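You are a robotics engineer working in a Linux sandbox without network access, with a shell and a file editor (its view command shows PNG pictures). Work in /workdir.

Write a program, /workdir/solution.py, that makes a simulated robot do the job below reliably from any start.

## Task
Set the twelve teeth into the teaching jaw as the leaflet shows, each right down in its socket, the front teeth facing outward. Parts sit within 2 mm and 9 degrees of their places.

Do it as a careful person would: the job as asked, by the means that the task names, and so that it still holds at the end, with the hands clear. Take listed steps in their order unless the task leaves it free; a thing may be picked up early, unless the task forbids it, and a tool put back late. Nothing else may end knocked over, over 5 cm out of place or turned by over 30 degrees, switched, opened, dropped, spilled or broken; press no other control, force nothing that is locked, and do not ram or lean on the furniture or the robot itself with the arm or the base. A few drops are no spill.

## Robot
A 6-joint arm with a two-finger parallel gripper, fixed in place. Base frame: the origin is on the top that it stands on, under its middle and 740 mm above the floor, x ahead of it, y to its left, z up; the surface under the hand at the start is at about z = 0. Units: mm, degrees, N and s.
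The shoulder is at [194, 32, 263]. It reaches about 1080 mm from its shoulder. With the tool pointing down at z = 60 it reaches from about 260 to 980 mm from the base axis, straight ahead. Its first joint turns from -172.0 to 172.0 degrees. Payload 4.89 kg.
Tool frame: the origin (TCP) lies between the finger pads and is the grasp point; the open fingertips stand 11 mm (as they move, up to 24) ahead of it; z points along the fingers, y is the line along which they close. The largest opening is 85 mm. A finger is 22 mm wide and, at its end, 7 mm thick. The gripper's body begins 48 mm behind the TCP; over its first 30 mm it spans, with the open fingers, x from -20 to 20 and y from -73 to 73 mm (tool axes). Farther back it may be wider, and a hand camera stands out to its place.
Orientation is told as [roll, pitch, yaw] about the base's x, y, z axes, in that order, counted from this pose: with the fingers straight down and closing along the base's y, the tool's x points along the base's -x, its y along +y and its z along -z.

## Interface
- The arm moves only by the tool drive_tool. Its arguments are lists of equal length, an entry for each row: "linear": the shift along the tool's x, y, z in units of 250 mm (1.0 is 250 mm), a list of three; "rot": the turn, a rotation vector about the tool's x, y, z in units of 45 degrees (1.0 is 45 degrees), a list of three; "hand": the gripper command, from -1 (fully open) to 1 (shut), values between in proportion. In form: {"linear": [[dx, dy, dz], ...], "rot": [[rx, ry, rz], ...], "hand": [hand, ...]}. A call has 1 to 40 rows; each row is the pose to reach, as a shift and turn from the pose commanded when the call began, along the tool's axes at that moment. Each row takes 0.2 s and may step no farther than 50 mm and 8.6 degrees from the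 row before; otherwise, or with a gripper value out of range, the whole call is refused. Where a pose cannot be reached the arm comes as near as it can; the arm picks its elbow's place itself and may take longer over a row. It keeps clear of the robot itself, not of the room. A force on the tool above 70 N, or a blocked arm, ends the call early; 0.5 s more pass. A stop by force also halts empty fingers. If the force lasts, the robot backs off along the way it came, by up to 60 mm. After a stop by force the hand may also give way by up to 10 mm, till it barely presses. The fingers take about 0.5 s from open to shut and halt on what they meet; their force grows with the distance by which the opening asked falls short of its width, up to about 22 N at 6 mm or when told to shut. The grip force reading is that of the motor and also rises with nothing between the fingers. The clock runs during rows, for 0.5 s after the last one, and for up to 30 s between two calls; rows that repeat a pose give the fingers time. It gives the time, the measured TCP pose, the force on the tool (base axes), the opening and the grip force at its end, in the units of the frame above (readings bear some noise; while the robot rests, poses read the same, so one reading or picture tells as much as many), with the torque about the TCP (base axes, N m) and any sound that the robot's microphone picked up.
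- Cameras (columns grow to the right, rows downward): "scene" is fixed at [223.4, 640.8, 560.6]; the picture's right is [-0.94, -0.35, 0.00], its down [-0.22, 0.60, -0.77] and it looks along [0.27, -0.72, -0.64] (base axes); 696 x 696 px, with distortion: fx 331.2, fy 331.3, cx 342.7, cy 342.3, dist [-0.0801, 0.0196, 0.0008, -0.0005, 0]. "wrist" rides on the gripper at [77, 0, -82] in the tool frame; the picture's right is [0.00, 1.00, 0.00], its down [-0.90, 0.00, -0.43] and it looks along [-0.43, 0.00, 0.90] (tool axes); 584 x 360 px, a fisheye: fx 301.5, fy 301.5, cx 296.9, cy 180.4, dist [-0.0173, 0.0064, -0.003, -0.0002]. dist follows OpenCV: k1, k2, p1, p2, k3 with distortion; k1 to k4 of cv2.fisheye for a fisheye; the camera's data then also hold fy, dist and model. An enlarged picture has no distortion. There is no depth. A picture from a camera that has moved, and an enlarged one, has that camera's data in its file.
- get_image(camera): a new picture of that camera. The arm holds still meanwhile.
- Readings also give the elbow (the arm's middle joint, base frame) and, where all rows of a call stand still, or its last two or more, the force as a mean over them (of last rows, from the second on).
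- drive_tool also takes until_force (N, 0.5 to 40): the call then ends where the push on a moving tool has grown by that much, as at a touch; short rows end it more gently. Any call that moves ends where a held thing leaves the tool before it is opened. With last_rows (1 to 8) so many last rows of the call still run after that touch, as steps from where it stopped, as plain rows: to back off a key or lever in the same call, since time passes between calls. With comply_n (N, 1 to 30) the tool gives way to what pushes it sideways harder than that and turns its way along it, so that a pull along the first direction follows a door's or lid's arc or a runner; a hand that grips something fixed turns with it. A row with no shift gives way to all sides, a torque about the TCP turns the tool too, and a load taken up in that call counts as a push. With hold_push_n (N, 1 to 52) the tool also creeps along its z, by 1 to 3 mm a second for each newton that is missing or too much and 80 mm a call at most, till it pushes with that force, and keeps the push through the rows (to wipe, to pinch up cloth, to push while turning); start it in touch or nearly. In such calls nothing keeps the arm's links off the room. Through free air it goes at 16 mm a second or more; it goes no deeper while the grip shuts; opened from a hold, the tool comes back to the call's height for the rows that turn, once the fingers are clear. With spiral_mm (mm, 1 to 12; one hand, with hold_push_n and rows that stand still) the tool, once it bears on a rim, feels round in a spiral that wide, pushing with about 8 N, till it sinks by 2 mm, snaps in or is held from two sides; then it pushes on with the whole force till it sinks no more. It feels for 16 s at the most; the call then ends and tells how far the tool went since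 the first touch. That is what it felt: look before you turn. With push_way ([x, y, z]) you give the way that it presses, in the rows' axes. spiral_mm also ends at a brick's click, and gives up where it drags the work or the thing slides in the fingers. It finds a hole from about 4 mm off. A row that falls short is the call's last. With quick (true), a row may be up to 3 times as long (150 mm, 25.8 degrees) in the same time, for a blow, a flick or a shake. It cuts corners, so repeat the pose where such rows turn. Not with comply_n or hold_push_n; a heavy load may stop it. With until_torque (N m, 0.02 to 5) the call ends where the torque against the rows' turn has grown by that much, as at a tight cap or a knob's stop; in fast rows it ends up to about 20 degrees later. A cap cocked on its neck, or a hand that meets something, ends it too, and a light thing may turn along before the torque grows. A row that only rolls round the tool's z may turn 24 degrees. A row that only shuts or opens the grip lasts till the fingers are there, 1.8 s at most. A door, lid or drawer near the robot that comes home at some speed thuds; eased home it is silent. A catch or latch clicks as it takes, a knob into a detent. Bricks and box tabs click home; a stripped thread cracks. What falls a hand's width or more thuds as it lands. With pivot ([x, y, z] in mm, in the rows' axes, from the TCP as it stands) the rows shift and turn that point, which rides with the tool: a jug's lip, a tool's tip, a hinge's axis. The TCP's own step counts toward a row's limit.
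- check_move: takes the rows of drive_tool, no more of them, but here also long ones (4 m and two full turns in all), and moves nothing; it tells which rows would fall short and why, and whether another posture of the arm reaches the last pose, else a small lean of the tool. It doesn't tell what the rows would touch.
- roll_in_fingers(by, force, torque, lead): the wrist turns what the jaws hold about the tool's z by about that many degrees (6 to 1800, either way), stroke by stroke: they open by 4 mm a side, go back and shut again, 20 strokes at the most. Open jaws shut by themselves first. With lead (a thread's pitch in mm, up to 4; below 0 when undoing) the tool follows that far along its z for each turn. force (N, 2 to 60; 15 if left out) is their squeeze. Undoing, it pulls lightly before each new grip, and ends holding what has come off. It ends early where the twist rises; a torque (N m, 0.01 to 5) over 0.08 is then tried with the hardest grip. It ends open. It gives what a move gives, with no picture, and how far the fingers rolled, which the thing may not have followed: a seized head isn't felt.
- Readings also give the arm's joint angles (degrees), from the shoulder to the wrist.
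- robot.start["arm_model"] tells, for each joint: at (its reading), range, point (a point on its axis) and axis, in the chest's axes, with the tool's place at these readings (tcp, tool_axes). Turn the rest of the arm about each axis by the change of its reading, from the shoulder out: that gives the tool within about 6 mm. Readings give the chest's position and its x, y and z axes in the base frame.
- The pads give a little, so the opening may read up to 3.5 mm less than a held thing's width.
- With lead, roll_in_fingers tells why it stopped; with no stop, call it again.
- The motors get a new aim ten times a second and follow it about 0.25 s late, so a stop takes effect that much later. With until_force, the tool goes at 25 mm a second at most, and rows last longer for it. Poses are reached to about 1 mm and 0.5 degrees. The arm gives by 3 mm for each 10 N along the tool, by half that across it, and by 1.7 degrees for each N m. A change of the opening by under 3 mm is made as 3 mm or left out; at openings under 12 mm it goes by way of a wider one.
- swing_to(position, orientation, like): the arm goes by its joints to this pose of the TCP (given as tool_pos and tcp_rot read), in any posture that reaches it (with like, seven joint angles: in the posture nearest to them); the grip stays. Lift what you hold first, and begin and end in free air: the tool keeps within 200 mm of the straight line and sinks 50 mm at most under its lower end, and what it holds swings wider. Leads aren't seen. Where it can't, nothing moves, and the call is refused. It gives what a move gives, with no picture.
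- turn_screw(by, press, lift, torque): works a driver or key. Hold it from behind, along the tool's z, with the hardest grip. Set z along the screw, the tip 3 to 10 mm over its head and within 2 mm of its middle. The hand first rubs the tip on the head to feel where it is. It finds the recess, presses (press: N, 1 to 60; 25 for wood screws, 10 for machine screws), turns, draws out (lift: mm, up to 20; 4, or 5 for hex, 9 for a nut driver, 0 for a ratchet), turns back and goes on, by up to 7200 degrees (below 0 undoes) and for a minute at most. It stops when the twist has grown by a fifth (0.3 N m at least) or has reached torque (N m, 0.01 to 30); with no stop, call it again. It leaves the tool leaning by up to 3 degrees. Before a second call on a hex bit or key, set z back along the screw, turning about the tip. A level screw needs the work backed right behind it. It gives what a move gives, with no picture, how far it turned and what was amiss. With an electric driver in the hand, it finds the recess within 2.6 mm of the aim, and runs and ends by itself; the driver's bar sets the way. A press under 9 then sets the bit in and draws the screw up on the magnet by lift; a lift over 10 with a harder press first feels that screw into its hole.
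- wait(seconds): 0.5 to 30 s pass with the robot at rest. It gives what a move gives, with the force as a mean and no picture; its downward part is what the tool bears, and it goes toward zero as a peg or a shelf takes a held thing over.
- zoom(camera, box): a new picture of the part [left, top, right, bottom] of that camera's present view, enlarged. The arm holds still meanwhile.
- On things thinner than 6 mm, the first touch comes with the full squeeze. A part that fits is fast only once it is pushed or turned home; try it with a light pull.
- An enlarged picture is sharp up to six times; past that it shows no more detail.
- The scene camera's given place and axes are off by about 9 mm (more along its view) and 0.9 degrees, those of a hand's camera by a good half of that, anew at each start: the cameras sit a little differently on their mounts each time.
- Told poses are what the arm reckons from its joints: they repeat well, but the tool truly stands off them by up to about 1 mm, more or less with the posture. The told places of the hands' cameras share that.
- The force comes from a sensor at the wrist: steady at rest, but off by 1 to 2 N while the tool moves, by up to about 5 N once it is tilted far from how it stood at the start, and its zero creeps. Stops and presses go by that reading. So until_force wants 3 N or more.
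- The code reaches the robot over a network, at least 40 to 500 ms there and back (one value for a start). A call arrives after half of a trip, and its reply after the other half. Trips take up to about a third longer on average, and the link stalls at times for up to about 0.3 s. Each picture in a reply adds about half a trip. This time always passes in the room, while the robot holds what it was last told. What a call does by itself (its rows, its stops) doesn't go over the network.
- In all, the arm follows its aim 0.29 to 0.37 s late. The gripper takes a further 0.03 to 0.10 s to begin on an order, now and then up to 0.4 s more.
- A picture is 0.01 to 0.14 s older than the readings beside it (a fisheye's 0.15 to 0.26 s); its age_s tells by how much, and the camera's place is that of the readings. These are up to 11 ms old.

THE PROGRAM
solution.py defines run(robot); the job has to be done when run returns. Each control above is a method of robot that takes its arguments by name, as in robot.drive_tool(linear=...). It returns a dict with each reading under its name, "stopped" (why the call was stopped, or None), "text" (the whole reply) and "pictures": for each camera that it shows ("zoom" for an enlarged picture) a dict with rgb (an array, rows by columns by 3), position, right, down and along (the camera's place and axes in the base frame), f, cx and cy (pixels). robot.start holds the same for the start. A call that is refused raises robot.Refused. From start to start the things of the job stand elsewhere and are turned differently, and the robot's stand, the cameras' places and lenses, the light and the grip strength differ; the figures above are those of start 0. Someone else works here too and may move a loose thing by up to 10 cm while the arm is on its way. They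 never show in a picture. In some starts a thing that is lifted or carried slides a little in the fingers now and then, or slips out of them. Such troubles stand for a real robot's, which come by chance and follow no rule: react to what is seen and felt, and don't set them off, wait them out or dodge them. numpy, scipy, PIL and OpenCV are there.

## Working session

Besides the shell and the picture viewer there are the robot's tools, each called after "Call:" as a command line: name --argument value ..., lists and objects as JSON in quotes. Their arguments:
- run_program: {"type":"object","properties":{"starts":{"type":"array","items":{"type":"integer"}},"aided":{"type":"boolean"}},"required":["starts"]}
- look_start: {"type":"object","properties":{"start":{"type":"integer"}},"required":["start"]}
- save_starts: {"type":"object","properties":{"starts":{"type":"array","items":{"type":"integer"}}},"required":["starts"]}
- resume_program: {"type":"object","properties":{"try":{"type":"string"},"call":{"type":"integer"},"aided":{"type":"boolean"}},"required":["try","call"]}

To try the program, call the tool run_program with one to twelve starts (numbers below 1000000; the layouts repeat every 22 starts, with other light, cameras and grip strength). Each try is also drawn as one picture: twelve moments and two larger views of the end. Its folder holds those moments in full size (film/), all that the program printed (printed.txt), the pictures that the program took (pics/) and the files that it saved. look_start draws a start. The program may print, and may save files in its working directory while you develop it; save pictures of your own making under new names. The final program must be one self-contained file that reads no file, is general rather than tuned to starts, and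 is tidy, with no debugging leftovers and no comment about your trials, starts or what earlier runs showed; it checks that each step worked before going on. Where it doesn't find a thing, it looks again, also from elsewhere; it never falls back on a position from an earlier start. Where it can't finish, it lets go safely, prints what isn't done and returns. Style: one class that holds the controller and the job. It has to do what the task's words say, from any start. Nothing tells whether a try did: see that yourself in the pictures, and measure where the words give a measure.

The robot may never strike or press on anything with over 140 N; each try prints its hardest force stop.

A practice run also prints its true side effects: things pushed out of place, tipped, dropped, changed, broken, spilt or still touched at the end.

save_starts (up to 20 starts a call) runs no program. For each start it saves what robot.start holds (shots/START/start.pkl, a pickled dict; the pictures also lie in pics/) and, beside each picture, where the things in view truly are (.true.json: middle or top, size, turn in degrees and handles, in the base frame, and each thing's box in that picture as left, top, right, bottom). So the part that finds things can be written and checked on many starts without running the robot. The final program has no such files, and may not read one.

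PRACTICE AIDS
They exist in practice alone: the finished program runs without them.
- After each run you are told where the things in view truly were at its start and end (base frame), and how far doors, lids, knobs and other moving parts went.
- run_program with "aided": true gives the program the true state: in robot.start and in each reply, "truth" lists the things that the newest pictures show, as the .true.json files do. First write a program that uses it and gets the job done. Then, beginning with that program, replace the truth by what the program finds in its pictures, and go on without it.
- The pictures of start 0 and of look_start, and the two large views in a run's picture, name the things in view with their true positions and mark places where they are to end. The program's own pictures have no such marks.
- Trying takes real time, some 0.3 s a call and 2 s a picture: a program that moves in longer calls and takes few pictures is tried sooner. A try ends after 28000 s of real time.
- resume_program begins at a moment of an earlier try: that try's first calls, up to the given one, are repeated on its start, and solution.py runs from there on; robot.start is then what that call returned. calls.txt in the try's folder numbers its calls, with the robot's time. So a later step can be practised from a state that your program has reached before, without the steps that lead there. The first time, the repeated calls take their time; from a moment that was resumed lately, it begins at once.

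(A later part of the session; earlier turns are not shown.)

```bash
cd /workdir && cat src/c_job.py | sed -n 1,520p
```

```text
class ToothSetter:
    """The controller and the job. A step that doesn't work raises RuntimeError."""

    def __init__(self, robot):
        self.robot = robot
        self.reading = robot.start
        self.tool = read_pose(robot.start)
        self.opening = FULL_OPENING
        self.lens = robot.start['pictures']['wrist']
        self.mount = inverse(self.tool) @ camera_pose(self.lens)
        self.mount_error = np.eye(4)
        self.white = np.ones(3)
        self.board = self.jaw = self.leaflet = self.table = None
        self.stand = stand_shape()
        self.furniture, self.tall, self.card = self.stand, self.stand[:1], []
        self.jaw_solids = []
        self.safe_height = LEAFLET_SECTION[1][1] + 40
        self.teeth = []
        self.held = None
        self.failed_grips, self.nudges = [], []

    # What is known of the room

    def set_room(self, board, leaflet, table):
        self.board, self.leaflet, self.table = board, leaflet, table
        self.card = moved([leaflet_shape()], leaflet, -1)
        self.tall = self.stand[:1] + moved(wall_shape(), table) + self.card
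        self.furniture = self.stand + moved(board_shape().solids, board) + moved(wall_shape(), table, -45) + self.card

    def set_jaw(self, pose):
        self.jaw, self.jaw_solids = pose, moved(jaw_shape().solids, pose)
        for tooth in self.teeth:
            if tooth.socket:
                self.set_tooth(tooth, pose @ tooth.in_jaw)

    def set_tooth(self, tooth, pose):
        """Notes a tooth's pose and, if it is the right way round in a socket of its kind, its home there."""
        tooth.pose, tooth.in_jaw = pose, inverse(self.jaw) @ pose
        tooth.socket, tooth.home = next((
            (socket, home) for socket in jaw_shape().sockets if socket.kind == tooth.kind
            for home in either_way(tooth.kind, self.jaw @ socket.pose) if within(pose, home, IN_SOCKET)), (None, None))
        tooth.solids = moved(tooth_shape(tooth.kind).solids, pose, SOCKET_PLAY if tooth.socket else 0)

    def solids(self, without=None):
        teeth = [tooth for tooth in self.teeth if tooth is not without]
        return [body for tooth in teeth for body in tooth.solids] + self.jaw_solids + self.furniture

    def hand_balls(self, tool):
        """The hand as it is now, and what it holds, at a pose of the tool."""
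        balls = hand_shape(round(self.reading['opening'])).balls
        if self.held:
            balls = np.vstack([balls, carried(self.held.in_tool, tooth_shape(self.held.kind).balls)])
        return carried(tool, balls)

    def arm_slack(self, tool):
        """Positive if the arm can take this pose, well clear of all things and of itself."""
        joints = joints_for(tool)
        if joints is None:
            return -math.inf
        upper_arm, forearm, wrist, end = arm_balls(joints)
        hand, lower_arm = carried(tool, hand_outline()), np.vstack([forearm, wrist, end])
        things = self.solids() if lowest(lower_arm) < self.safe_height + 20 else self.furniture
        return min(joint_slack(joints), ball_gap(np.vstack([hand, wrist]), upper_arm) - 9, ball_gap(hand, forearm) - 7,
                   clearance(upper_arm, self.tall) - 5, clearance(lower_arm, things) - 15)

    def air_slack(self, tool):
        """Positive if the hand, too, is in free air at this pose."""
        balls = self.hand_balls(tool)
        return min(lowest(balls) - self.safe_height, clearance(balls, self.furniture) - 10, self.arm_slack(tool))

    # Moving

    def drive(self, poses, opening=None, **options):
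        """Moves through the poses. Gives the reason if the robot stopped on the way."""
        if opening is not None:
            self.opening = min(opening, FULL_OPENING)
        hand = 1 - 2 * self.opening / FULL_OPENING
        for first in range(0, len(poses), 20):
            part = between(self.tool, poses[first], 45) + poses[first + 1:first + 20]
            self.reading = self.robot.drive_tool(**rows_for(self.tool, part), hand=[hand] * len(part), **options)
            self.tool = read_pose(self.reading)
            if 'blocked' in str(self.reading['stopped']):
                raise RuntimeError('the arm was blocked')
            if self.reading['stopped']:
                return self.reading['stopped']
            if gap(self.tool, part[-1])[0] > 20:
                return 'it fell short'
        return None

    def route(self, goal):
        """A way through free air to the goal, as low and direct as it can be, or None."""
        least = min(0, self.air_slack(self.tool) - 0.5, self.air_slack(goal) - 0.5)

        def free(pose):
            return self.air_slack(pose) > least

        for height, straight in itertools.product((0, 140, 180, 250, 340), (True, False)):
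            up, over = (shifted(pose, max(0, height - pose[2, 3]) * UP) for pose in (self.tool, goal))
            across = swing(up, over, straight)
            way = across and between(self.tool, up, 30) + across + between(over, goal, 30)
            if way and all(map(free, way[3::6] + way)):
                break
        else:
            way = detour(self.tool, goal, free)
        return way and way + [goal, goal]

    def follow(self, way):
        stop = self.drive(way)
        if stop:
            raise RuntimeError(f'the arm stopped on its way: {stop}')

    def travel(self, goal):
        way = self.route(goal)
        if way is None:
            raise RuntimeError('there is no free way for the arm')
        self.follow(way)

    # Seeing

    def zoom(self, camera, box):
        picture = self.robot.zoom(camera=camera, box=[int(edge) for edge in box])['pictures']['zoom']
        told = camera_pose(picture)
        view = Record(told=told, camera=told, f=picture['f'], centre=np.array([picture['cx'], picture['cy']]),
                      colour=cv2.GaussianBlur(np.float32(picture['rgb']) / 255, (0, 0), 0.8), hand=[])
        add_layers(view, self.white)
        return view

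    def picture(self, target, half):
        """An enlarged picture from the hand camera that shows `half` mm on each side of the target."""
        local = place(inverse(self.tool @ self.mount @ self.mount_error), target)
        f, size = self.lens['f'], np.array(self.lens['rgb'].shape[1::-1])
        middle = unit(local[:2]) * f * math.radians(angle(local, UP)) + (self.lens['cx'], self.lens['cy'])
        reach = np.clip(f * math.atan(half / length(local)), size[0] / 12, size[1] / 2)
        middle = np.clip(middle, reach, size - reach)
        view = self.zoom('wrist', [*(middle - reach), *(middle + reach)])
        view.camera = view.told @ self.mount_error
        view.hand = moved(hand_shape(round(self.reading['opening'])).solids, self.tool)
        return view

    def outlooks(self, target, distance, lean, earlier, solids):
        """Tool poses for picturing the target, best first: from a clear side, and unlike the earlier views."""
        solids = [body for body in solids if length(body.centre - target) < body.radius + distance]
        glaring = [body for body in solids if body.pale]
        marks = target + np.vstack([np.eye(3), -np.eye(3)]) * (12, 12, 6)
        now, options = joints_for(self.tool), []
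        for slope, azimuth in itertools.product((0, 15, 30, 42, 55) if lean else (0, 15), range(0, 360, 20)):
            camera = flat(*target, azimuth) @ frame(turn=(0, -slope, 0)) @ LOOKING_DOWN @ frame((0, 0, -distance))
            eye, ray = camera[:3, 3], camera[:3, 2]
            cost = (abs(slope - lean) * (1 if lean else 5) + 120 * hidden(eye, marks, solids).mean() +
                    30 * hidden(eye, marks + 70 * ray, glaring).mean() +
                    sum(max(0, 70 - angle(ray, view.camera[:3, 2])) ** 2 / 50 for view in earlier))
            for roll in (0, 60, -60, 120, -120) if slope else (0,):
                rolled = camera @ flat(0, 0, 0, roll)
                tool = rolled @ inverse(self.mount @ self.mount_error)
                joints = joints_for(tool)
                if joint_slack(joints) > SLACK:
                    effort = 0 if now is None else abs(joints - now).max()
                    sameness = sum(180 - angle(rolled[:3, 1], view.camera[:3, 1]) for view in earlier)
                    options.append((cost + 0.1 * (abs(roll) + sameness) + 0.04 * effort, tool))
        return [tool for _, tool in sorted(options, key=lambda option: option[0])]

    def look(self, target, half, distance, lean, earlier=(), without=None):
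        """Pictures the target from about this distance, with the line of sight leaning about as asked."""
        for farther in (1, 1.3, 0.8, 1.7):
            tools = self.outlooks(target, distance * farther, lean, earlier, self.solids(without))
            for tool in itertools.islice((tool for tool in tools if self.air_slack(tool) > SLACK), 12):
                way = self.route(tool)
                if way:
                    self.follow(way)
                    if distance > 300 and not self.held and self.opening < FULL_OPENING:
                        self.set_opening(FULL_OPENING)
                    return self.picture(target, half)
        raise RuntimeError('the hand camera cannot be brought into place')

    def survey(self, spots, lean=0, half=195, distance=400):
        """Views of those spots that the hand camera can be brought over."""
        views = []
        for spot in spots:
            view = self.attempt(self.look, spot, half, distance, lean, views[-1:] if lean else ())
            if view:
                views.append(view)
        return views

    # Finding the board, the leaflet and the jaw

    def glances(self):
        """Wide views that need no travel: the scene camera's, and the hand camera's as the hand turns."""
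        height, width = self.robot.start['pictures']['scene']['rgb'].shape[:2]
        yield [self.zoom('scene', (0, 0, width, height))]
        views = []
        for turn in (0, 90, 90, -270):
            goal = self.tool @ flat(0, 0, 0, turn)
            way = swing(self.tool, goal)
            if way and min(map(self.arm_slack, way)) > 0:
                self.follow(way + [goal])
                for side in (-1, 1):
                    views.append(self.picture(place(self.tool, (-100, side * 150, 300)), 500))
        yield views

    def wide_views(self):
        first = self.look(self.board[:3, 3], 360, 540, 0)
        return [first, self.look(self.board[:3, 3], 360, 540, 0, [first])]

    def find_things(self):
        """Finds board, leaflet and jaw, and calibrates the hand camera. Gives views of the work area."""
        self.follow(between(self.tool, shifted(self.tool, (self.safe_height + 70 - self.tool[2, 3]) * UP), 30))
        for views in self.glances():
            board, score = match_board(views, flat(450, 0), (600, 800), 8, range(0, 180, 4))
            if score < 0.2 or not self.place_board(views, board):
                continue
            for _ in range(3):
                wide = self.attempt(self.wide_views)
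                if wide and self.place_board(wide, self.board) and self.calibrate_from(wide):
                    return self.refine_room(wide)
        raise RuntimeError('the board with the jaw was not found')

    def place_board(self, views, rough):
        """The board's two ends look the same: the leaflet beside it tells which way round it lies."""
        board, _ = match_board(views, rough, 48, 3, range(-5, 6))
        board, leaflet, score = max(((way, *match_leaflet(views, way @ flat(0, 210), (240, 90), range(-15, 16)))
                                     for way in (board, board @ flat(0, 0, 0, 180))), key=lambda match: match[2])
        if score > 0.2:
            self.set_room(board, leaflet, board)
        return score > 0.2

    def calibrate_from(self, wide):
        """Calibrates on the jaw that the wide views show, then places the board anew by them."""
        jaw, score = match_jaw(wide, shifted(self.board, GUM_HEIGHT * UP), 330, 3, range(0, 360, 5))
        self.set_jaw(jaw)
        self.safe_height = TRAVEL_HEIGHT + 10
        if score < 0.15 or not self.calibrate():
            return False
        for view in wide:
            view.camera = view.told @ self.mount_error
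            add_layers(view, self.white)
        level = self.jaw[2, 3] - GUM_HEIGHT
        self.safe_height = level + TRAVEL_HEIGHT
        return self.place_board(wide, shifted(self.board, (level - self.board[2, 3]) * UP))

    def jaw_outline(self, view, pose):
        """The rims of the empty sockets and the outlines of the teeth that stand in the jaw."""
        seated = [tooth for tooth in self.teeth if tooth.socket]
        parts = [rim_outline(socket.rim, view, pose) for socket in jaw_shape().sockets
                 if not any(tooth.socket is socket for tooth in seated)]
        for tooth in seated:
            points, normals, roles = tooth_outline(tooth.kind, view, pose @ tooth.in_jaw, 4)
            crown = roles != ROOT
            parts.append((place(tooth.in_jaw, points[crown]), normals[crown], roles[crown]))
        return tuple(np.concatenate(column) for column in zip(*parts))

    def calibrate(self):
        views, poses = [], []
        for distance, lean in ((270, 15), (200, 30), (270, 42), (200, 42), (330, 30), (270, 42), (210, 15)):
            view = self.attempt(self.look, place(self.jaw, JAW_MIDDLE), 105, distance, lean, views[-3:])
            if not view:
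                continue
            pose, _ = match_jaw([view], self.jaw, 30, 1, np.arange(-8, 8.1, 1))
            fit = align(self.jaw_outline, pose, [view], [], (4, 3, 2, 1.4, 1), (10, 10, 15, 1.5, 1.5, 3))
            if fit.score > 0.45:
                views.append(view)
                poses.append(fit.pose)
        if len(views) < 5:
            return False
        for _ in range(3):
            error, jaw, miss = solve_mount(views, poses, np.eye(4), self.jaw)
            for view in views:
                view.camera = view.told @ error
            solids = moved(jaw_shape().solids[-3:], jaw)
            poses = [align(self.jaw_outline, jaw, [view], solids, (2, 1.4, 1), (2, 2, 3, 0.5, 0.5, 1)).pose
                     for view in views]
        if miss > 0.6:
            return False
        self.mount_error = error
        self.set_jaw(jaw)
        tops = np.array([place(jaw @ pose, (x, y, 40)) for pose in jaw_shape().molars
                         for x in (-6, 0, 6) for y in (-6, 0, 6)])
        self.white = np.median(np.vstack([
            sample(view.colour, project(view, tops)[0][None])[0][
                in_picture(view, project(view, tops)[0]) & ~hidden(view.camera[:3, 3], tops, view.hand)]
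            for view in views]), axis=0)
        return True

    def refine_room(self, wide):
        """Places leaflet, table and walls by their edges, and the board by its holes. Gives the closer views."""
        solids = self.stand + self.jaw_solids
        leaflet = fit_leaflet(wide, solids, self.leaflet)
        self.set_room(self.board, leaflet, self.table)
        corners = self.survey(self.spots((-450, 450), (-180, 160)), half=360, distance=540)
        table = fit_rim(rim(rectangle(*TABLE), 0, 12), [self.table], wide + corners, self.stand + self.card,
                        (90, 60, 35, 20, 12))
        self.set_room(self.board, leaflet, table)
        views = self.survey(self.spots(*WORK_AREA))
        self.set_room(fit_rim(board_shape().rims, [self.board], views, solids, (5, 3, 2, 1.4), 'colour'),
                      fit_rim(leaflet_rim(), [leaflet], views, solids, (6, 4, 3)), table)
        self.note('room')
        return views

    def check_room(self):
        """Looks whether board, leaflet or jaw have been moved, and if so places them anew."""
        wide = self.wide_views()
        board, score = match_board(wide, self.board, 120, 3, range(-30, 31))
        rough, _ = match_leaflet(wide, self.leaflet, 110, range(-30, 31))
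        leaflet = fit_leaflet(wide, self.stand + self.jaw_solids, self.leaflet, rough)
        if score > 0.2 and not (within(board, self.board, (7, 1.5)) and within(leaflet, self.leaflet, (7, 1.5))):
            self.set_room(board, leaflet, self.table)
            self.refine_room(wide)
        if not self.check_jaw(self.look(place(self.jaw, JAW_MIDDLE), 105, 270, 15)):
            self.find_jaw()

    # Finding the teeth

    def known_patches(self):
        """The solids that could be taken for a tooth that isn't known yet."""
        return [body for body in self.solids() if body.pale] + self.stand

    def clues(self, views):
        """Places on the table where the views show something like an unknown tooth, clearest first."""
        found = []
        for view, (layer, least) in itertools.product(views, (('tooth', 3.5), ('root', 2.5))):
            level = self.board[2, 3] + 25
            known = self.known_patches() if layer == 'tooth' else [
                body for tooth in self.teeth for body in tooth.solids] + self.card
            depth = thickness(view, layer, known, on_level(view, view.centre, level))
            count, labels = cv2.connectedComponents(np.uint8(depth > least))
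            for label in range(1, count):
                patch = np.where(labels == label, depth, 0)
                _, deepest, _, pixel = cv2.minMaxLoc(patch)
                point = on_level(view, np.array(pixel), level)
                if deepest < 24 and (abs(place(inverse(self.table), point)[:2]) + 45 < TABLE).all():
                    found.append((min(deepest, 8) - 0.01 * length(point[:2] - view.camera[:2, 3]), point))
        return [point for _, point in sorted(found, key=lambda clue: -clue[0])]

    def inspect(self, point):
        """Looks closely at a place and adds the tooth that is there. Gives it, or None."""
        levels = self.board[2, 3] + np.arange(6, 76, 2)
        known, solids, views, fit = self.known_patches(), self.solids(), [], None
        for lean in (15, 42, 42, 55, 30):
            views.append(self.look(point, 55, 200, lean, views))
            crown, depth = thickest(views, 'tooth', known, point, 24, levels if views[1:] else point[2:])
            root, root_depth = thickest(views, 'root', [], point, 40, levels)
            if depth < 2.5 and root_depth < 2:
                return None
            if depth >= 2.5:
                point = crown
            if len(views) < 3:
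                continue
            guesses = [(crown, UP)]
            if root_depth > 1 and length(crown - root) > 3 and angle(crown - root, UP) > 20:
                guesses.append((crown, unit(crown - root)))
            fit = identify(views, solids, guesses)
            if fit.score < 0.5 and root_depth > 2:
                axes = [UP] + [flat(0, 0, 0, yaw)[:3, 0] for yaw in range(0, 360, 30)]
                fit = max(fit, identify(views, solids, [(root + 20 * axis, axis) for axis in axes], 'colour'),
                          key=lambda fit: fit.score)
            if fit.score > 0.55 and fit.lead > 0.06:
                break
        if fit.score < 0.5:
            return None
        core = rod(*place(fit.pose, [(0, 0, 8), (0, 0, 36)]), 2)
        for other in [other for other in self.teeth if clearance(core, other.solids) < 0]:
            if fit_tooth(other.kind, other.pose, views, self.solids(other), (2, 1), [0.2] * 6).score > 0.5:
                return None
            self.forget(other)
        tooth = Record(kind=fit.kind, straightened=0)
        self.note('found', fit.kind, fit.score, fit.lead, len(views), pose=fit.pose)
        self.set_tooth(tooth, fit.pose)
        self.teeth.append(tooth)
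        return tooth

    def follow_clues(self, views):
        tried = []
        while len(self.teeth) < len(jaw_shape().sockets) and len(tried) < 30:
            fresh = [point for point in self.clues(views) if all(length(point - old) > 15 for old in tried)]
            if not fresh:
                return
            tried.append(fresh[0])
            self.attempt(self.inspect, fresh[0])

    def search(self, views):
        """Forgets teeth that have gone from the views, and adds new ones."""
        for tooth in [tooth for tooth in self.teeth if not tooth.socket]:
            crown = place(tooth.pose, [(0, 0, 30)])
            signs = [sample(view.tooth, project(view, crown)[0][None])[0, 0] for view in views
                     if in_picture(view, project(view, crown)[0], 15)[0]
                     and not hidden(view.camera[:3, 3], crown, self.solids(tooth) + view.hand)[0]]
            if signs and max(signs) < 0.2:
                self.forget(tooth)
        self.follow_clues(views)

    def spots(self, xs, ys):
        """Points of the table, given in the board's frame, that are well within reach."""
        points = [place(self.board, (x, y, 15)) for row, y in enumerate(ys) for x in xs[::(-1) ** row]]
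        return [point for point in points if 130 < length((point - SHOULDER)[:2]) < 1050]

    def find_teeth(self, near=None):
        """Searches ever more widely until all teeth are known."""
        rounds = [([] if near is None else [near], 0), (self.spots(*WORK_AREA), 0),
                  ([self.jaw[:3, 3]] * 2, 30), (self.spots((-470, -160, 160, 470), (-240, 0, 240)), 25)]
        for spots, lean in rounds:
            if spots and len(self.teeth) < len(jaw_shape().sockets):
                self.search(self.survey(spots, lean))

    def forget(self, tooth):
        self.teeth = [other for other in self.teeth if other is not tooth]

    # Planning

    def way_up(self, tool, balls, solids, load=None):
        """The corners of a clear way from a low pose up into free air, and the room that it leaves.

        A load first goes straight up, as far as a socket is deep.
        """
        room = clearance(carried(tool, balls), solids, AMPLE_ROOM)
        if room >= LEAST_ROOM:
            room = min(room, (self.arm_slack(tool) + SLACK) / 2)
        if room < LEAST_ROOM:
            return None
        lifted = shifted(tool, (0 if load is None else SOCKET_DEPTH + 3) * UP)
        everything = balls if load is None else np.vstack([balls, load])
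        best = None
        for back in (0, 45, 100):
            out = lifted @ frame((0, 0, -back))
            rise = max(0, self.safe_height + SLACK - lowest(carried(out, everything)))
            tops = (shifted(out, (rise + more) * UP) for more in (0, 25, 60))
            top = next((top for top in tops if clearance(carried(top, everything), self.furniture) > 14), None)
            if top is None or self.arm_slack(top) < SLACK:
                continue
            swept = ([carried(pose, balls) for pose in between(tool, lifted, 6)] +
                     [carried(pose, everything) for pose in along([lifted, out, top], 7)])
            left = clearance(np.vstack(swept), solids, room)
            if left >= LEAST_ROOM and (best is None or left > best.room):
                best = Record(corners=[tool, lifted, out, top], room=left)
            if left > room - 0.3:
                break
        return best

    def passage(self, kind, pose, grip, width, solids, margins):
        """The ways by which the open hand, and the hand with the tooth, come to and leave a tooth's pose."""
        tool, shape = pose @ grip, tooth_shape(kind)
        solids = [body for body in solids if length(body.centre - tool[:3, 3]) < body.radius + 300]
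        loaded = self.way_up(tool, hand_shape(round(width)).balls, solids, carried(inverse(grip), shape.balls))
        if loaded is None:
            return None
        options = []
        for extra, margin in enumerate(margins):
            empty = self.way_up(tool, hand_shape(round(width + margin)).balls, solids + moved(shape.solids, pose, 1))
            if empty:
                room = min(empty.room, loaded.room)
                options.append(Record(empty=empty.corners, loaded=loaded.corners, opening=width + margin,
                                      cost=5 * (AMPLE_ROOM - room) + 90 * max(0, TIGHT_ROOM - room) + 2 * extra))
                if empty.room >= loaded.room:
                    break
        return min(options, key=lambda option: option.cost, default=None)

    def socket_seats(self, kind):
        """The seats that come next for this kind. The middle incisors go first, to leave the fingers room."""
        empty = [socket for socket in self.empty_sockets() if socket.kind == kind]
        return [seat_at(pose, SOCKET_DEPTH, socket=socket)
                for socket in empty if socket.rank == empty[0].rank
                for pose in either_way(kind, self.jaw @ socket.pose)]

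    def hole_seats(self, kind, without=None):
        poses = [self.board @ hole.pose for hole in board_shape().holes if hole.kind == kind]
        others = [body for body in self.solids(without) if body.pale]
        return [seat_at(pose @ flat(0, 0, 0, turn), HOLDER[2] - BOARD[2], STAGE_COST + 10 + short, short)
                for pose in poses for turn in (0, 180) for short in (0, 5)
                if clearance(rod(place(pose, (0, 0, 20)), place(pose, (0, 0, 50)), 16), others) > 3]

    def open_spots(self):
        """Free points of the table, best first."""
        solids = [body for body in self.solids() if body.corners[:, 2].max() > self.board[2, 3] + 5]
        points = [place(self.board, (x, y, 0)) for x in range(-500, 501, 50) for y in range(-260, 261, 40)]
        return sorted(points, key=lambda point: 0.15 * abs(length((point - SHOULDER)[:2]) - 520) +
                      0.1 * length(point - self.jaw[:3, 3]) -
                      clearance(np.vstack([balls_at(point + z * UP, 0.6 * z) for z in (0, 220, 450)]), solids, 130))

    def table_seats(self, kind):
        spot = self.open_spots()[0]
        return [seat_at(flat(*spot, yaw) @ pose, 0, STAGE_COST + cost, 1)
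                for pose, cost in resting_poses(kind) for yaw in range(0, 360, 30)]

    def plan(self, tooth, seats, stages=None, limit=math.inf):
        """The best grip for taking a tooth to one of the seats, with the ways there, or None.

        With stages, only seats count from which so many more moves lead to a socket.
        """
        kind, options, solids = tooth.kind, grips(tooth.kind), self.solids(tooth)
        tools = tooth.pose @ options.poses
        tilt = tilt_of(tools)
        effort = options.costs + 0.25 * tilt + 15 * sum(resemble(tools, tool) for tool in self.failed_grips)
        above = place(tooth.pose, options.tips)[..., 2].min(1) - self.board[2, 3]
        usable = np.flatnonzero((tilt < STEEPEST) & (above > LEAST_ROOM))
        pairs = []
        for number, seat in enumerate(seats):
            seat_tilt = tilt_of(seat.pose @ options.poses[usable])
            above = place(seat.pose, options.tips[usable])[..., 2].min(1) - place(
                seat.pose, tooth_shape(kind).points)[:, 2].min() - seat.depth
            costs = effort[usable] + seat.cost + (0.6 if seat.socket else 0.25) * seat_tilt
            fine = (seat_tilt < STEEPEST) & (above > LEAST_ROOM)
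            pairs += zip(costs[fine], usable[fine], itertools.repeat(number))
        take = lru_cache(None)(lambda index: self.passage(
            kind, tooth.pose, options.poses[index], options.widths[index], solids, (13, 8, 5)))
        onward = lru_cache(None)(lambda number: self.cost_from(kind, seats[number], stages))
        best = None
        for cost, index, number in sorted(pairs):
            if cost > limit - 2:
                break
            grip, width, seat = options.poses[index], options.widths[index], seats[number]
            if joint_slack(joints_for(seat.pose @ grip)) < 2 * SLACK or not take(index):
                continue
            cost += take(index).cost
            leave = cost < limit - 2 and self.passage(kind, seat.pose, grip, width, solids, (6,))
            if leave and cost + leave.cost < limit:
                cost += leave.cost + onward(number) - seat.cost
                if cost < limit:
                    best, limit = Record(tooth=tooth, width=width, take=take(index), seat=seat, cost=cost), cost
        return best

    def cost_from(self, kind, seat, stages):
        if seat.socket or stages is None:
```

```bash
cd /workdir && cat src/c_job.py | sed -n 520,916p
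```

```text
        if seat.socket or stages is None:
            return seat.cost
        plan = self.plan_stage(Record(kind=kind, pose=shifted(seat.pose, -seat.short * UP)), stages)
        return STAGE_COST + plan.cost if plan else math.inf

    def plan_stage(self, tooth, stages):
        """The first of at most so many moves that bring a tooth to its socket."""
        seats = self.socket_seats(tooth.kind) + (self.hole_seats(tooth.kind, tooth) if stages > 1 else [])
        plan = self.plan(tooth, seats, stages - 1)
        if stages > 2 and (plan is None or plan.cost > 100):
            limit = plan.cost - STAGE_COST if plan else math.inf
            return self.plan(tooth, self.table_seats(tooth.kind), stages - 1, limit) or plan
        return plan

    def next_move(self, kind):
        """The easiest move that brings a tooth of this kind on, or else takes a neighbour out of its way."""
        wanted = sorted(self.loose_teeth(kind),
                        key=lambda tooth: sum(gap(tool, tooth.pose)[0] < 60 for tool in self.failed_grips))
        for tooth in wanted:
            plan = self.plan_stage(tooth, 3)
            if plan:
                return plan
        for tooth, other in itertools.product(wanted, self.loose_teeth(*TEETH)):
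            if other is not tooth and gap(tooth.pose, other.pose, TOOTH_MIDDLE)[0] < 70:
                plan = (self.plan(other, [seat for seat in self.hole_seats(other.kind)
                                          if gap(seat.pose, tooth.pose)[0] > 100]) or
                        self.plan(other, self.table_seats(other.kind)))
                if plan:
                    return plan
        return None

    def plan_nudge(self, tooth):
        """Ways for the shut fingers to push a tooth towards open ground, or None."""
        solids, hand = self.solids(tooth), hand_shape(0).balls
        body, middle = carried(tooth.pose, tooth_shape(tooth.kind).balls), place(tooth.pose, TOOTH_MIDDLE)
        around = [other for other in solids if other.corners[:, 2].max() > lowest(body) + 3]

        def openness(way):
            return (sum(clearance(body + (*(step * way), 0), around, 40) / step for step in (3, 10, 20, 35)) -
                    0.02 * abs(length((middle + 35 * way - SHOULDER)[:2]) - 550) -
                    3 * sum(way @ old > 0.8 for start, old in self.nudges if length(start - middle) < 8))

        ways = sorted((flat(0, 0, 0, yaw)[:3, 0] for yaw in range(0, 360, 20)), key=openness, reverse=True)
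        aims = place(tooth.pose, [TOOTH_MIDDLE, (0, 0, 8), (0, 0, 42)])
        for way, aim, height in itertools.product(ways[:14], aims, lowest(body) + np.array([2.5, 7, 14])):
            met = body[(abs(np.cross(body[:, :3] - aim, way)[:, 2]) < 7) & (body[:, 2] > height + 4), :3]
            if not len(met):
                continue
            rear = aim + way * ((met - aim) @ way).min()
            starts = [np.append((rear - behind * way)[:2], height + 6) for behind in (9, 13, 18)]
            starts = [start for start in starts if clearance(balls_at(start, 6), solids + tooth.solids) > TIGHT_ROOM]
            for start, lean in itertools.product(starts, leans()):
                tool = flat(*start) @ lean @ flat(0, 0, -fingertip(0))
                tool = shifted(tool, (height - lowest(carried(tool, hand))) * UP)
                down = self.way_up(tool, hand, solids + tooth.solids)
                pushed = shifted(tool, ((rear - start) @ way + 22) * way)
                up = down and down.room > TIGHT_ROOM and self.way_up(pushed, hand, solids)
                if up:
                    return Record(down=down.corners, up=up.corners, start=middle, way=way)
        return None

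    # Handling

    def feel_along(self, corners, force=4):
        """Goes gently through the corners. False if something was in the way."""
        way = along([self.tool] + corners, 5)
        return not self.drive(way + way[-1:], until_force=force)

    def set_opening(self, opening):
        self.drive([self.tool] * 3, opening)

    def back_out(self, corners):
        """Follows a way up into free air, shifted to where the tool is."""
        offset = self.tool @ inverse(corners[0])
        way = along([offset @ corner for corner in corners], 10)
        self.follow(way + way[-1:])

    def grip(self, plan):
        tooth, take = plan.tooth, plan.take
        self.travel(take.empty[-1])
        self.set_opening(take.opening)
        view = self.picture(place(tooth.pose, TOOTH_MIDDLE), 45)
        fit = fit_tooth(tooth.kind, tooth.pose, [view], self.solids(tooth), (2.5, 1.6, 1),
                        (0.5, 0.5, 0.5, 1, 1, 2), play=0.01)
        distance, turn = gap(fit.pose, tooth.pose, TOOTH_MIDDLE)
        self.note('hover', tooth.kind, fit.score, distance, turn, fit.count)
        if fit.score < 0.35 or distance > 2.5 or turn > 8:
            raise RuntimeError(f'a {tooth.kind} is not where it was')
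        correction = fit.pose @ inverse(tooth.pose)
        way = [correction @ corner for corner in take.empty]
        self.feel_along(way[::-1])
        if gap(self.tool, way[0])[0] > 2.2:
            self.back_out([self.tool] + [corner for corner in way if corner[2, 3] > self.tool[2, 3] + 3])
            raise RuntimeError(f'the fingers touched something on their way to a {tooth.kind}')
        self.set_opening(0)
        self.forget(tooth)
        self.note('grip', self.reading['opening'], plan.width, gap(self.tool, way[0]), self.reading['ft_force'])
        if abs(self.reading['opening'] + 0.5 - plan.width) > 5:
            self.set_opening(take.opening)
            self.back_out(way)
            raise RuntimeError(f'the fingers did not close on the {tooth.kind} as planned')
        self.held = Record(kind=tooth.kind, in_tool=inverse(self.tool) @ fit.pose)

    def nudge(self, plan):
        self.note('nudge', plan.down[0][:3, 3], plan.up[0][:3, 3], tilt_of(plan.down[0]))
        self.nudges.append((plan.start, plan.way))
        self.travel(plan.down[-1])
        self.set_opening(0)
        if self.feel_along(plan.down[::-1]):
            self.feel_along(plan.up[:1])
        self.back_out(plan.up)

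    def still_held(self):
        return self.reading['opening'] > 4

    def measure_held(self, view):
        """Finds how the tooth sits in the fingers."""
        held, solids = self.held, self.solids()
        if not self.still_held():
            raise RuntimeError(f'the {held.kind} has slipped out of the fingers')
        expected = self.tool @ held.in_tool
        fit = fit_tooth(held.kind, expected, [view], solids, (1.8, 1.3, 1), [0.15] * 3 + [0.5] * 3, play=0.01)
        pads = self.tool @ frame((0, 0, 17))
        starts = [shifted(pads @ frame(turn=(0, swung, 0)) @ inverse(pads) @ expected @ flat(0, 0, 0, roll), -sag * UP)
                  for swung in (0, -15, 15, -35, 35) for roll in (0, -25, 25) for sag in (0, 4, 8)]
        slid = max((fit_tooth(held.kind, start, [view], solids, (4, 2.5, 1.6, 1), (0.4, 0.4, 0.8, 4, 4, 5), play=0.01)
                    for start in starts[:None if fit.score < 0.55 else 2]),
                   key=lambda fit: fit.score - 0.004 * sum(gap(fit.pose, expected, TOOTH_MIDDLE)))
        self.note('slid', slid.score, gap(slid.pose, expected, TOOTH_MIDDLE), expected=expected)
        if slid.score > fit.score + 0.12:
            fit = slid
        self.note('held', fit.score, fit.score, fit.count, place(inverse(expected) @ fit.pose, TOOTH_MIDDLE) - TOOTH_MIDDLE,
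                  turn_of(inverse(expected) @ fit.pose), pose=fit.pose)
        if fit.score < 0.3:
            raise RuntimeError(f'the {held.kind} in the fingers cannot be made out')
        held.in_tool = inverse(self.tool) @ fit.pose

    def held_solids(self):
        return moved(tooth_shape(self.held.kind).solids, self.tool @ self.held.in_tool) if self.held else []

    def check_jaw(self, *views):
        """Refines the jaw's pose by views. False if it is not where it was."""
        solids = self.jaw_solids[-3:] + self.held_solids() + [
            body for tooth in self.teeth for body in moved(tooth_shape(tooth.kind).solids, tooth.pose)]
        fit = align(self.jaw_outline, self.jaw, views, solids, (3, 2, 1.4, 1), (0.5, 0.5, 0.001, 0.001, 0.001, 0.3))
        self.note('jaw', fit.score, fit.count, (inverse(self.jaw) @ fit.pose)[:3, 3], yaw_of(inverse(self.jaw) @ fit.pose))
        if fit.score > 0.4:
            self.set_jaw(fit.pose)
        return fit.score > 0.4

    def find_jaw(self):
        """Finds the jaw again, wherever it has gone."""
        views = []
        for _ in range(3):
            views.append(self.look(self.jaw[:3, 3], 230, 420, 0, views))
            views[-1].hand += self.held_solids()
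            jaw, score = match_jaw(views[-1:], self.jaw, 200, 2, range(0, 360, 4))
            if score > 0.2:
                self.set_jaw(jaw)
                view = self.look(place(jaw, JAW_MIDDLE), 105, 270, 15)
                view.hand += self.held_solids()
                self.set_jaw(match_jaw([view], jaw, 16, 1, np.arange(-6, 6.1, 0.5))[0])
                if self.check_jaw(view) and self.check_jaw(view):
                    return
        raise RuntimeError('the jaw has gone')

    def check_hole(self, seat, view):
        """Refines the board's pose, and the seat with it, by the holes in a view."""
        rims, before = board_shape().rims, self.board
        solids = [body for body in self.solids() if body.pale] + self.held_solids()
        fit = align(partial(rim_outline, rims), before, [view], solids, (3, 2, 1.4, 1),
                    (1.5, 1.5, 0.001, 0.001, 0.001, 0.1))
        self.note('hole', fit.score, fit.count, place(inverse(seat.pose) @ fit.pose @ inverse(before) @ seat.pose, (0, 0, 0)))
        if fit.score < 0.3:
            raise RuntimeError('the holder is not where it was')
        seat.pose = fit.pose @ inverse(before) @ seat.pose

    def held_passage(self, seat):
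        return self.passage(self.held.kind, seat.pose, inverse(self.held.in_tool), self.reading['opening'] + 0.5,
                            self.solids(), (6, 4))

    def choose_seat(self, planned):
        """The planned seat if the grip still suits it, or else another."""
        kind = self.held.kind
        sockets = self.socket_seats(kind) if planned.socket else []
        seats = sorted(sockets, key=lambda seat: sum(gap(seat.pose, planned.pose))) or [planned]
        for group in (lambda: seats, lambda: self.hole_seats(kind), lambda: self.table_seats(kind)):
            for seat in group():
                if tilt_of(seat.pose @ inverse(self.held.in_tool)) < STEEPEST + 8:
                    passage = self.held_passage(seat)
                    if passage:
                        return seat, passage
        raise RuntimeError(f'the {kind} cannot be set anywhere with this grip')

    def bring_over(self, seat):
        """Carries the tooth over a seat and checks both there. Gives the seat and the ways to it."""
        for _ in range(5):
            seat, passage = self.choose_seat(seat)
            self.travel(passage.loaded[-1])
            view = self.picture(place(self.tool @ self.held.in_tool, (0, 0, 0)), 70)
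            self.measure_held(view)
            if seat.socket:
                before = self.jaw
                if not self.check_jaw(view):
                    self.find_jaw()
                seat.pose = self.jaw @ inverse(before) @ seat.pose
            elif seat.depth:
                self.check_hole(seat, view)
            now = self.held_passage(seat)
            if now and max(gap(now.loaded[-1], self.tool)) < 15:
                return seat, now
        raise RuntimeError('the tooth could not be brought over its place')

    def sink(self, seat):
        """Lowers the tooth into a seat, whose walls guide the root. Gives how far it stays above the floor."""
        goal = seat.pose @ inverse(self.held.in_tool)
        above = np.clip(self.tool[2, 3] - goal[2, 3], 1, seat.depth + 3)
        way = along([self.tool, shifted(goal, above * UP), shifted(goal, (-0.8 if seat.depth else -1.8) * UP)], 2)
        self.drive(way + way[-1:], until_force=9 if seat.depth else 3.5)
        self.note('sink', (self.tool - goal)[:3, 3], str(self.reading['stopped'])[:30], self.reading['ft_force'])
        return self.tool[2, 3] - goal[2, 3]

    def put(self, seat):
        """Lowers the held tooth into a seat, or as the grip allows into another. Gives the seat and the ways to it."""
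        for _ in range(3):
            seat, passage = self.bring_over(seat)
            top = passage.loaded[-1]
            if not self.feel_along(passage.loaded[:1:-1] + [shifted(passage.loaded[1], 5 * UP)]):
                self.follow(between(self.tool, top, 10))
                continue
            if seat.depth:
                self.measure_held(self.picture(place(self.tool @ self.held.in_tool, TOOTH_MIDDLE), 40))
            if self.sink(seat) < max(seat.depth - 7, 6) or not self.still_held():
                return seat, passage
            self.back_out(passage.loaded)
        raise RuntimeError(f'the {self.held.kind} does not go in')

    def check_tooth(self, tooth, views):
        """Notes where the views show a tooth."""
        fit = fit_tooth(tooth.kind, tooth.pose, views, self.solids(tooth), (4, 2.5, 1.6, 1), (1, 1, 1, 2, 2, 3))
        self.note('check', fit.score, fit.scores, place(inverse(tooth.home if tooth.socket else tooth.pose) @ fit.pose, TOOTH_MIDDLE) - TOOTH_MIDDLE,
                  turn_of(inverse(tooth.home if tooth.socket else tooth.pose) @ fit.pose), pose=fit.pose, kind=tooth.kind)
        if fit.score < 0.4:
            self.forget(tooth)
            raise RuntimeError(f'a {tooth.kind} is not where it was let go')
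        self.set_tooth(tooth, fit.pose)

    def let_go(self):
        """Gets the hand into free air and empty: what it holds is set down on a free part of the table."""
        rise = self.safe_height + 5 - lowest(self.hand_balls(self.tool))
        if rise > 0:
            self.drive(between(self.tool, shifted(self.tool, rise * UP), 10), until_force=15)
        if self.held and self.still_held():
            for spot, yaw in itertools.product(self.open_spots()[:4], range(0, 360, 45)):
                low = flat(*spot, yaw) @ LOOKING_DOWN @ frame((0, 0, -22))
                way = self.arm_slack(low) > SLACK and self.route(shifted(low, (self.safe_height + 50) * UP))
                if way:
                    self.follow(way)
                    self.feel_along([low], 3)
                    self.held = None
                    self.set_opening(FULL_OPENING)
                    self.follow(between(self.tool, way[-1], 15))
                    break
        else:
            self.held = None

    def withdraw(self):
        """Empties the hand and lifts it well clear of the work."""
        self.let_go()
        for height in (300, 250, 200):
            goal = shifted(self.tool, (height - self.tool[2, 3]) * UP)
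            if height > self.tool[2, 3] and self.air_slack(goal) > SLACK:
                self.travel(goal)
                return

    # The job

    def empty_sockets(self):
        return [socket for socket in jaw_shape().sockets if not any(tooth.socket is socket for tooth in self.teeth)]

    def loose_teeth(self, *kinds):
        return [tooth for tooth in self.teeth if not tooth.socket and tooth.kind in kinds]

    def attempt(self, step, *arguments):
        """Gives a step's result, or None if it ran into trouble."""
        try:
            return step(*arguments)
        except (RuntimeError, ValueError, self.robot.Refused) as trouble:
            print(f'Trouble: {trouble}.')
            return None

    def move(self, plan):
        self.note('plan', plan.tooth.kind, plan.cost, 'socket' if plan.seat.socket else plan.seat.depth, plan.width,
                  plan.take.opening, tilt_of(plan.take.empty[0]), pose=plan.tooth.pose)
        tooth, seat, passage = plan.tooth, plan.seat, plan.take
        self.grip(plan)
        if within(tooth.pose, seat.pose, IN_SOCKET):
            self.sink(seat)
        else:
            self.back_out(passage.loaded)
            seat, passage = self.put(seat)
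        self.held = None
        self.set_opening(passage.opening)
        self.back_out(passage.empty)
        middle = place(seat.pose, (0, 0, 32))
        views = [self.picture(middle, 60)]
        views.append(self.look(middle, 60, 200, 50, views))
        self.set_tooth(tooth, shifted(seat.pose, -seat.short * UP))
        self.teeth.append(tooth)
        if seat.socket and not self.check_jaw(*views):
            raise RuntimeError('the jaw is not where it was')
        self.check_tooth(tooth, views)
        return True

    def carry_out(self, plan):
        """Makes a move; after trouble it frees the hand and finds the teeth again."""
        if not self.attempt(self.move, plan):
            self.failed_grips.append(plan.take.empty[0])
            self.forget(plan.tooth)
            self.let_go()
            below = np.append(self.tool[:2, 3], self.board[2, 3])
            self.attempt(self.check_room)
            self.find_teeth(below)

    def straighten(self):
        """Sets teeth right that lean or stand high in their sockets."""
        for tooth in [tooth for tooth in self.teeth if tooth.socket]:
            while (tooth.socket and tooth.straightened < 3 and any(tooth is other for other in self.teeth) and
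                   not within(tooth.pose, tooth.home, WELL_SEATED)):
                tooth.straightened += 1
                plan = self.plan(tooth, [seat_at(tooth.home, SOCKET_DEPTH, socket=tooth.socket)])
                if plan:
                    self.carry_out(plan)

    def review(self):
        """Measures all teeth in the jaw anew, and straightens them where needed."""
        views = []
        for lean in (15, 42, 42, 42):
            views.append(self.look(place(self.jaw, JAW_MIDDLE), 105, 260, lean, views))
        if not self.check_jaw(*views):
            self.find_jaw()
            return False
        for tooth in [tooth for tooth in self.teeth if tooth.socket]:
            self.attempt(self.check_tooth, tooth, views)
        self.straighten()
        self.find_teeth(self.jaw[:3, 3])
        return True

    def fill(self, kind):
        """Fills the sockets of one kind, trying again after troubles."""
        for _ in range(6 + 4 * sum(socket.kind == kind for socket in self.empty_sockets())):
            if not self.socket_seats(kind):
                return
            plan = self.next_move(kind)
            if plan:
                self.carry_out(plan)
                self.straighten()
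            elif not self.loosen(kind):
                return

    def loosen(self, kind):
        """Shifts a tooth that cannot be gripped as it lies, or looks for a missing one. False if neither helps."""
        for tooth in self.loose_teeth(kind):
            plan = self.plan_nudge(tooth)
            if plan:
                self.attempt(self.nudge, plan)
                self.forget(tooth)
                self.let_go()
                self.find_teeth(tooth.pose[:3, 3])
                return True
        self.teeth = [tooth for tooth in self.teeth if tooth.socket]
        self.find_teeth()
        return bool(self.next_move(kind) or any(map(self.plan_nudge, self.loose_teeth(kind))))

    def note(self, *words, **more):
        pass

    def set_teeth(self):
        self.search(self.find_things())
        self.find_teeth()
        for _ in range(3):
            for kind in TEETH:
                self.fill(kind)
            if self.attempt(self.review) and not self.empty_sockets():
                return

    def run(self):
        self.attempt(self.set_teeth)
        self.attempt(self.withdraw)
        right = [tooth.socket for tooth in self.teeth if tooth.socket and within(tooth.pose, tooth.home, TOLERANCE)]
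        missing = [socket.kind for socket in jaw_shape().sockets if not any(socket is other for other in right)]
        if missing:
            print(f'Not done, not right in their sockets: {", ".join(missing)}.')


def run(robot):
    ToothSetter(robot).run()
```

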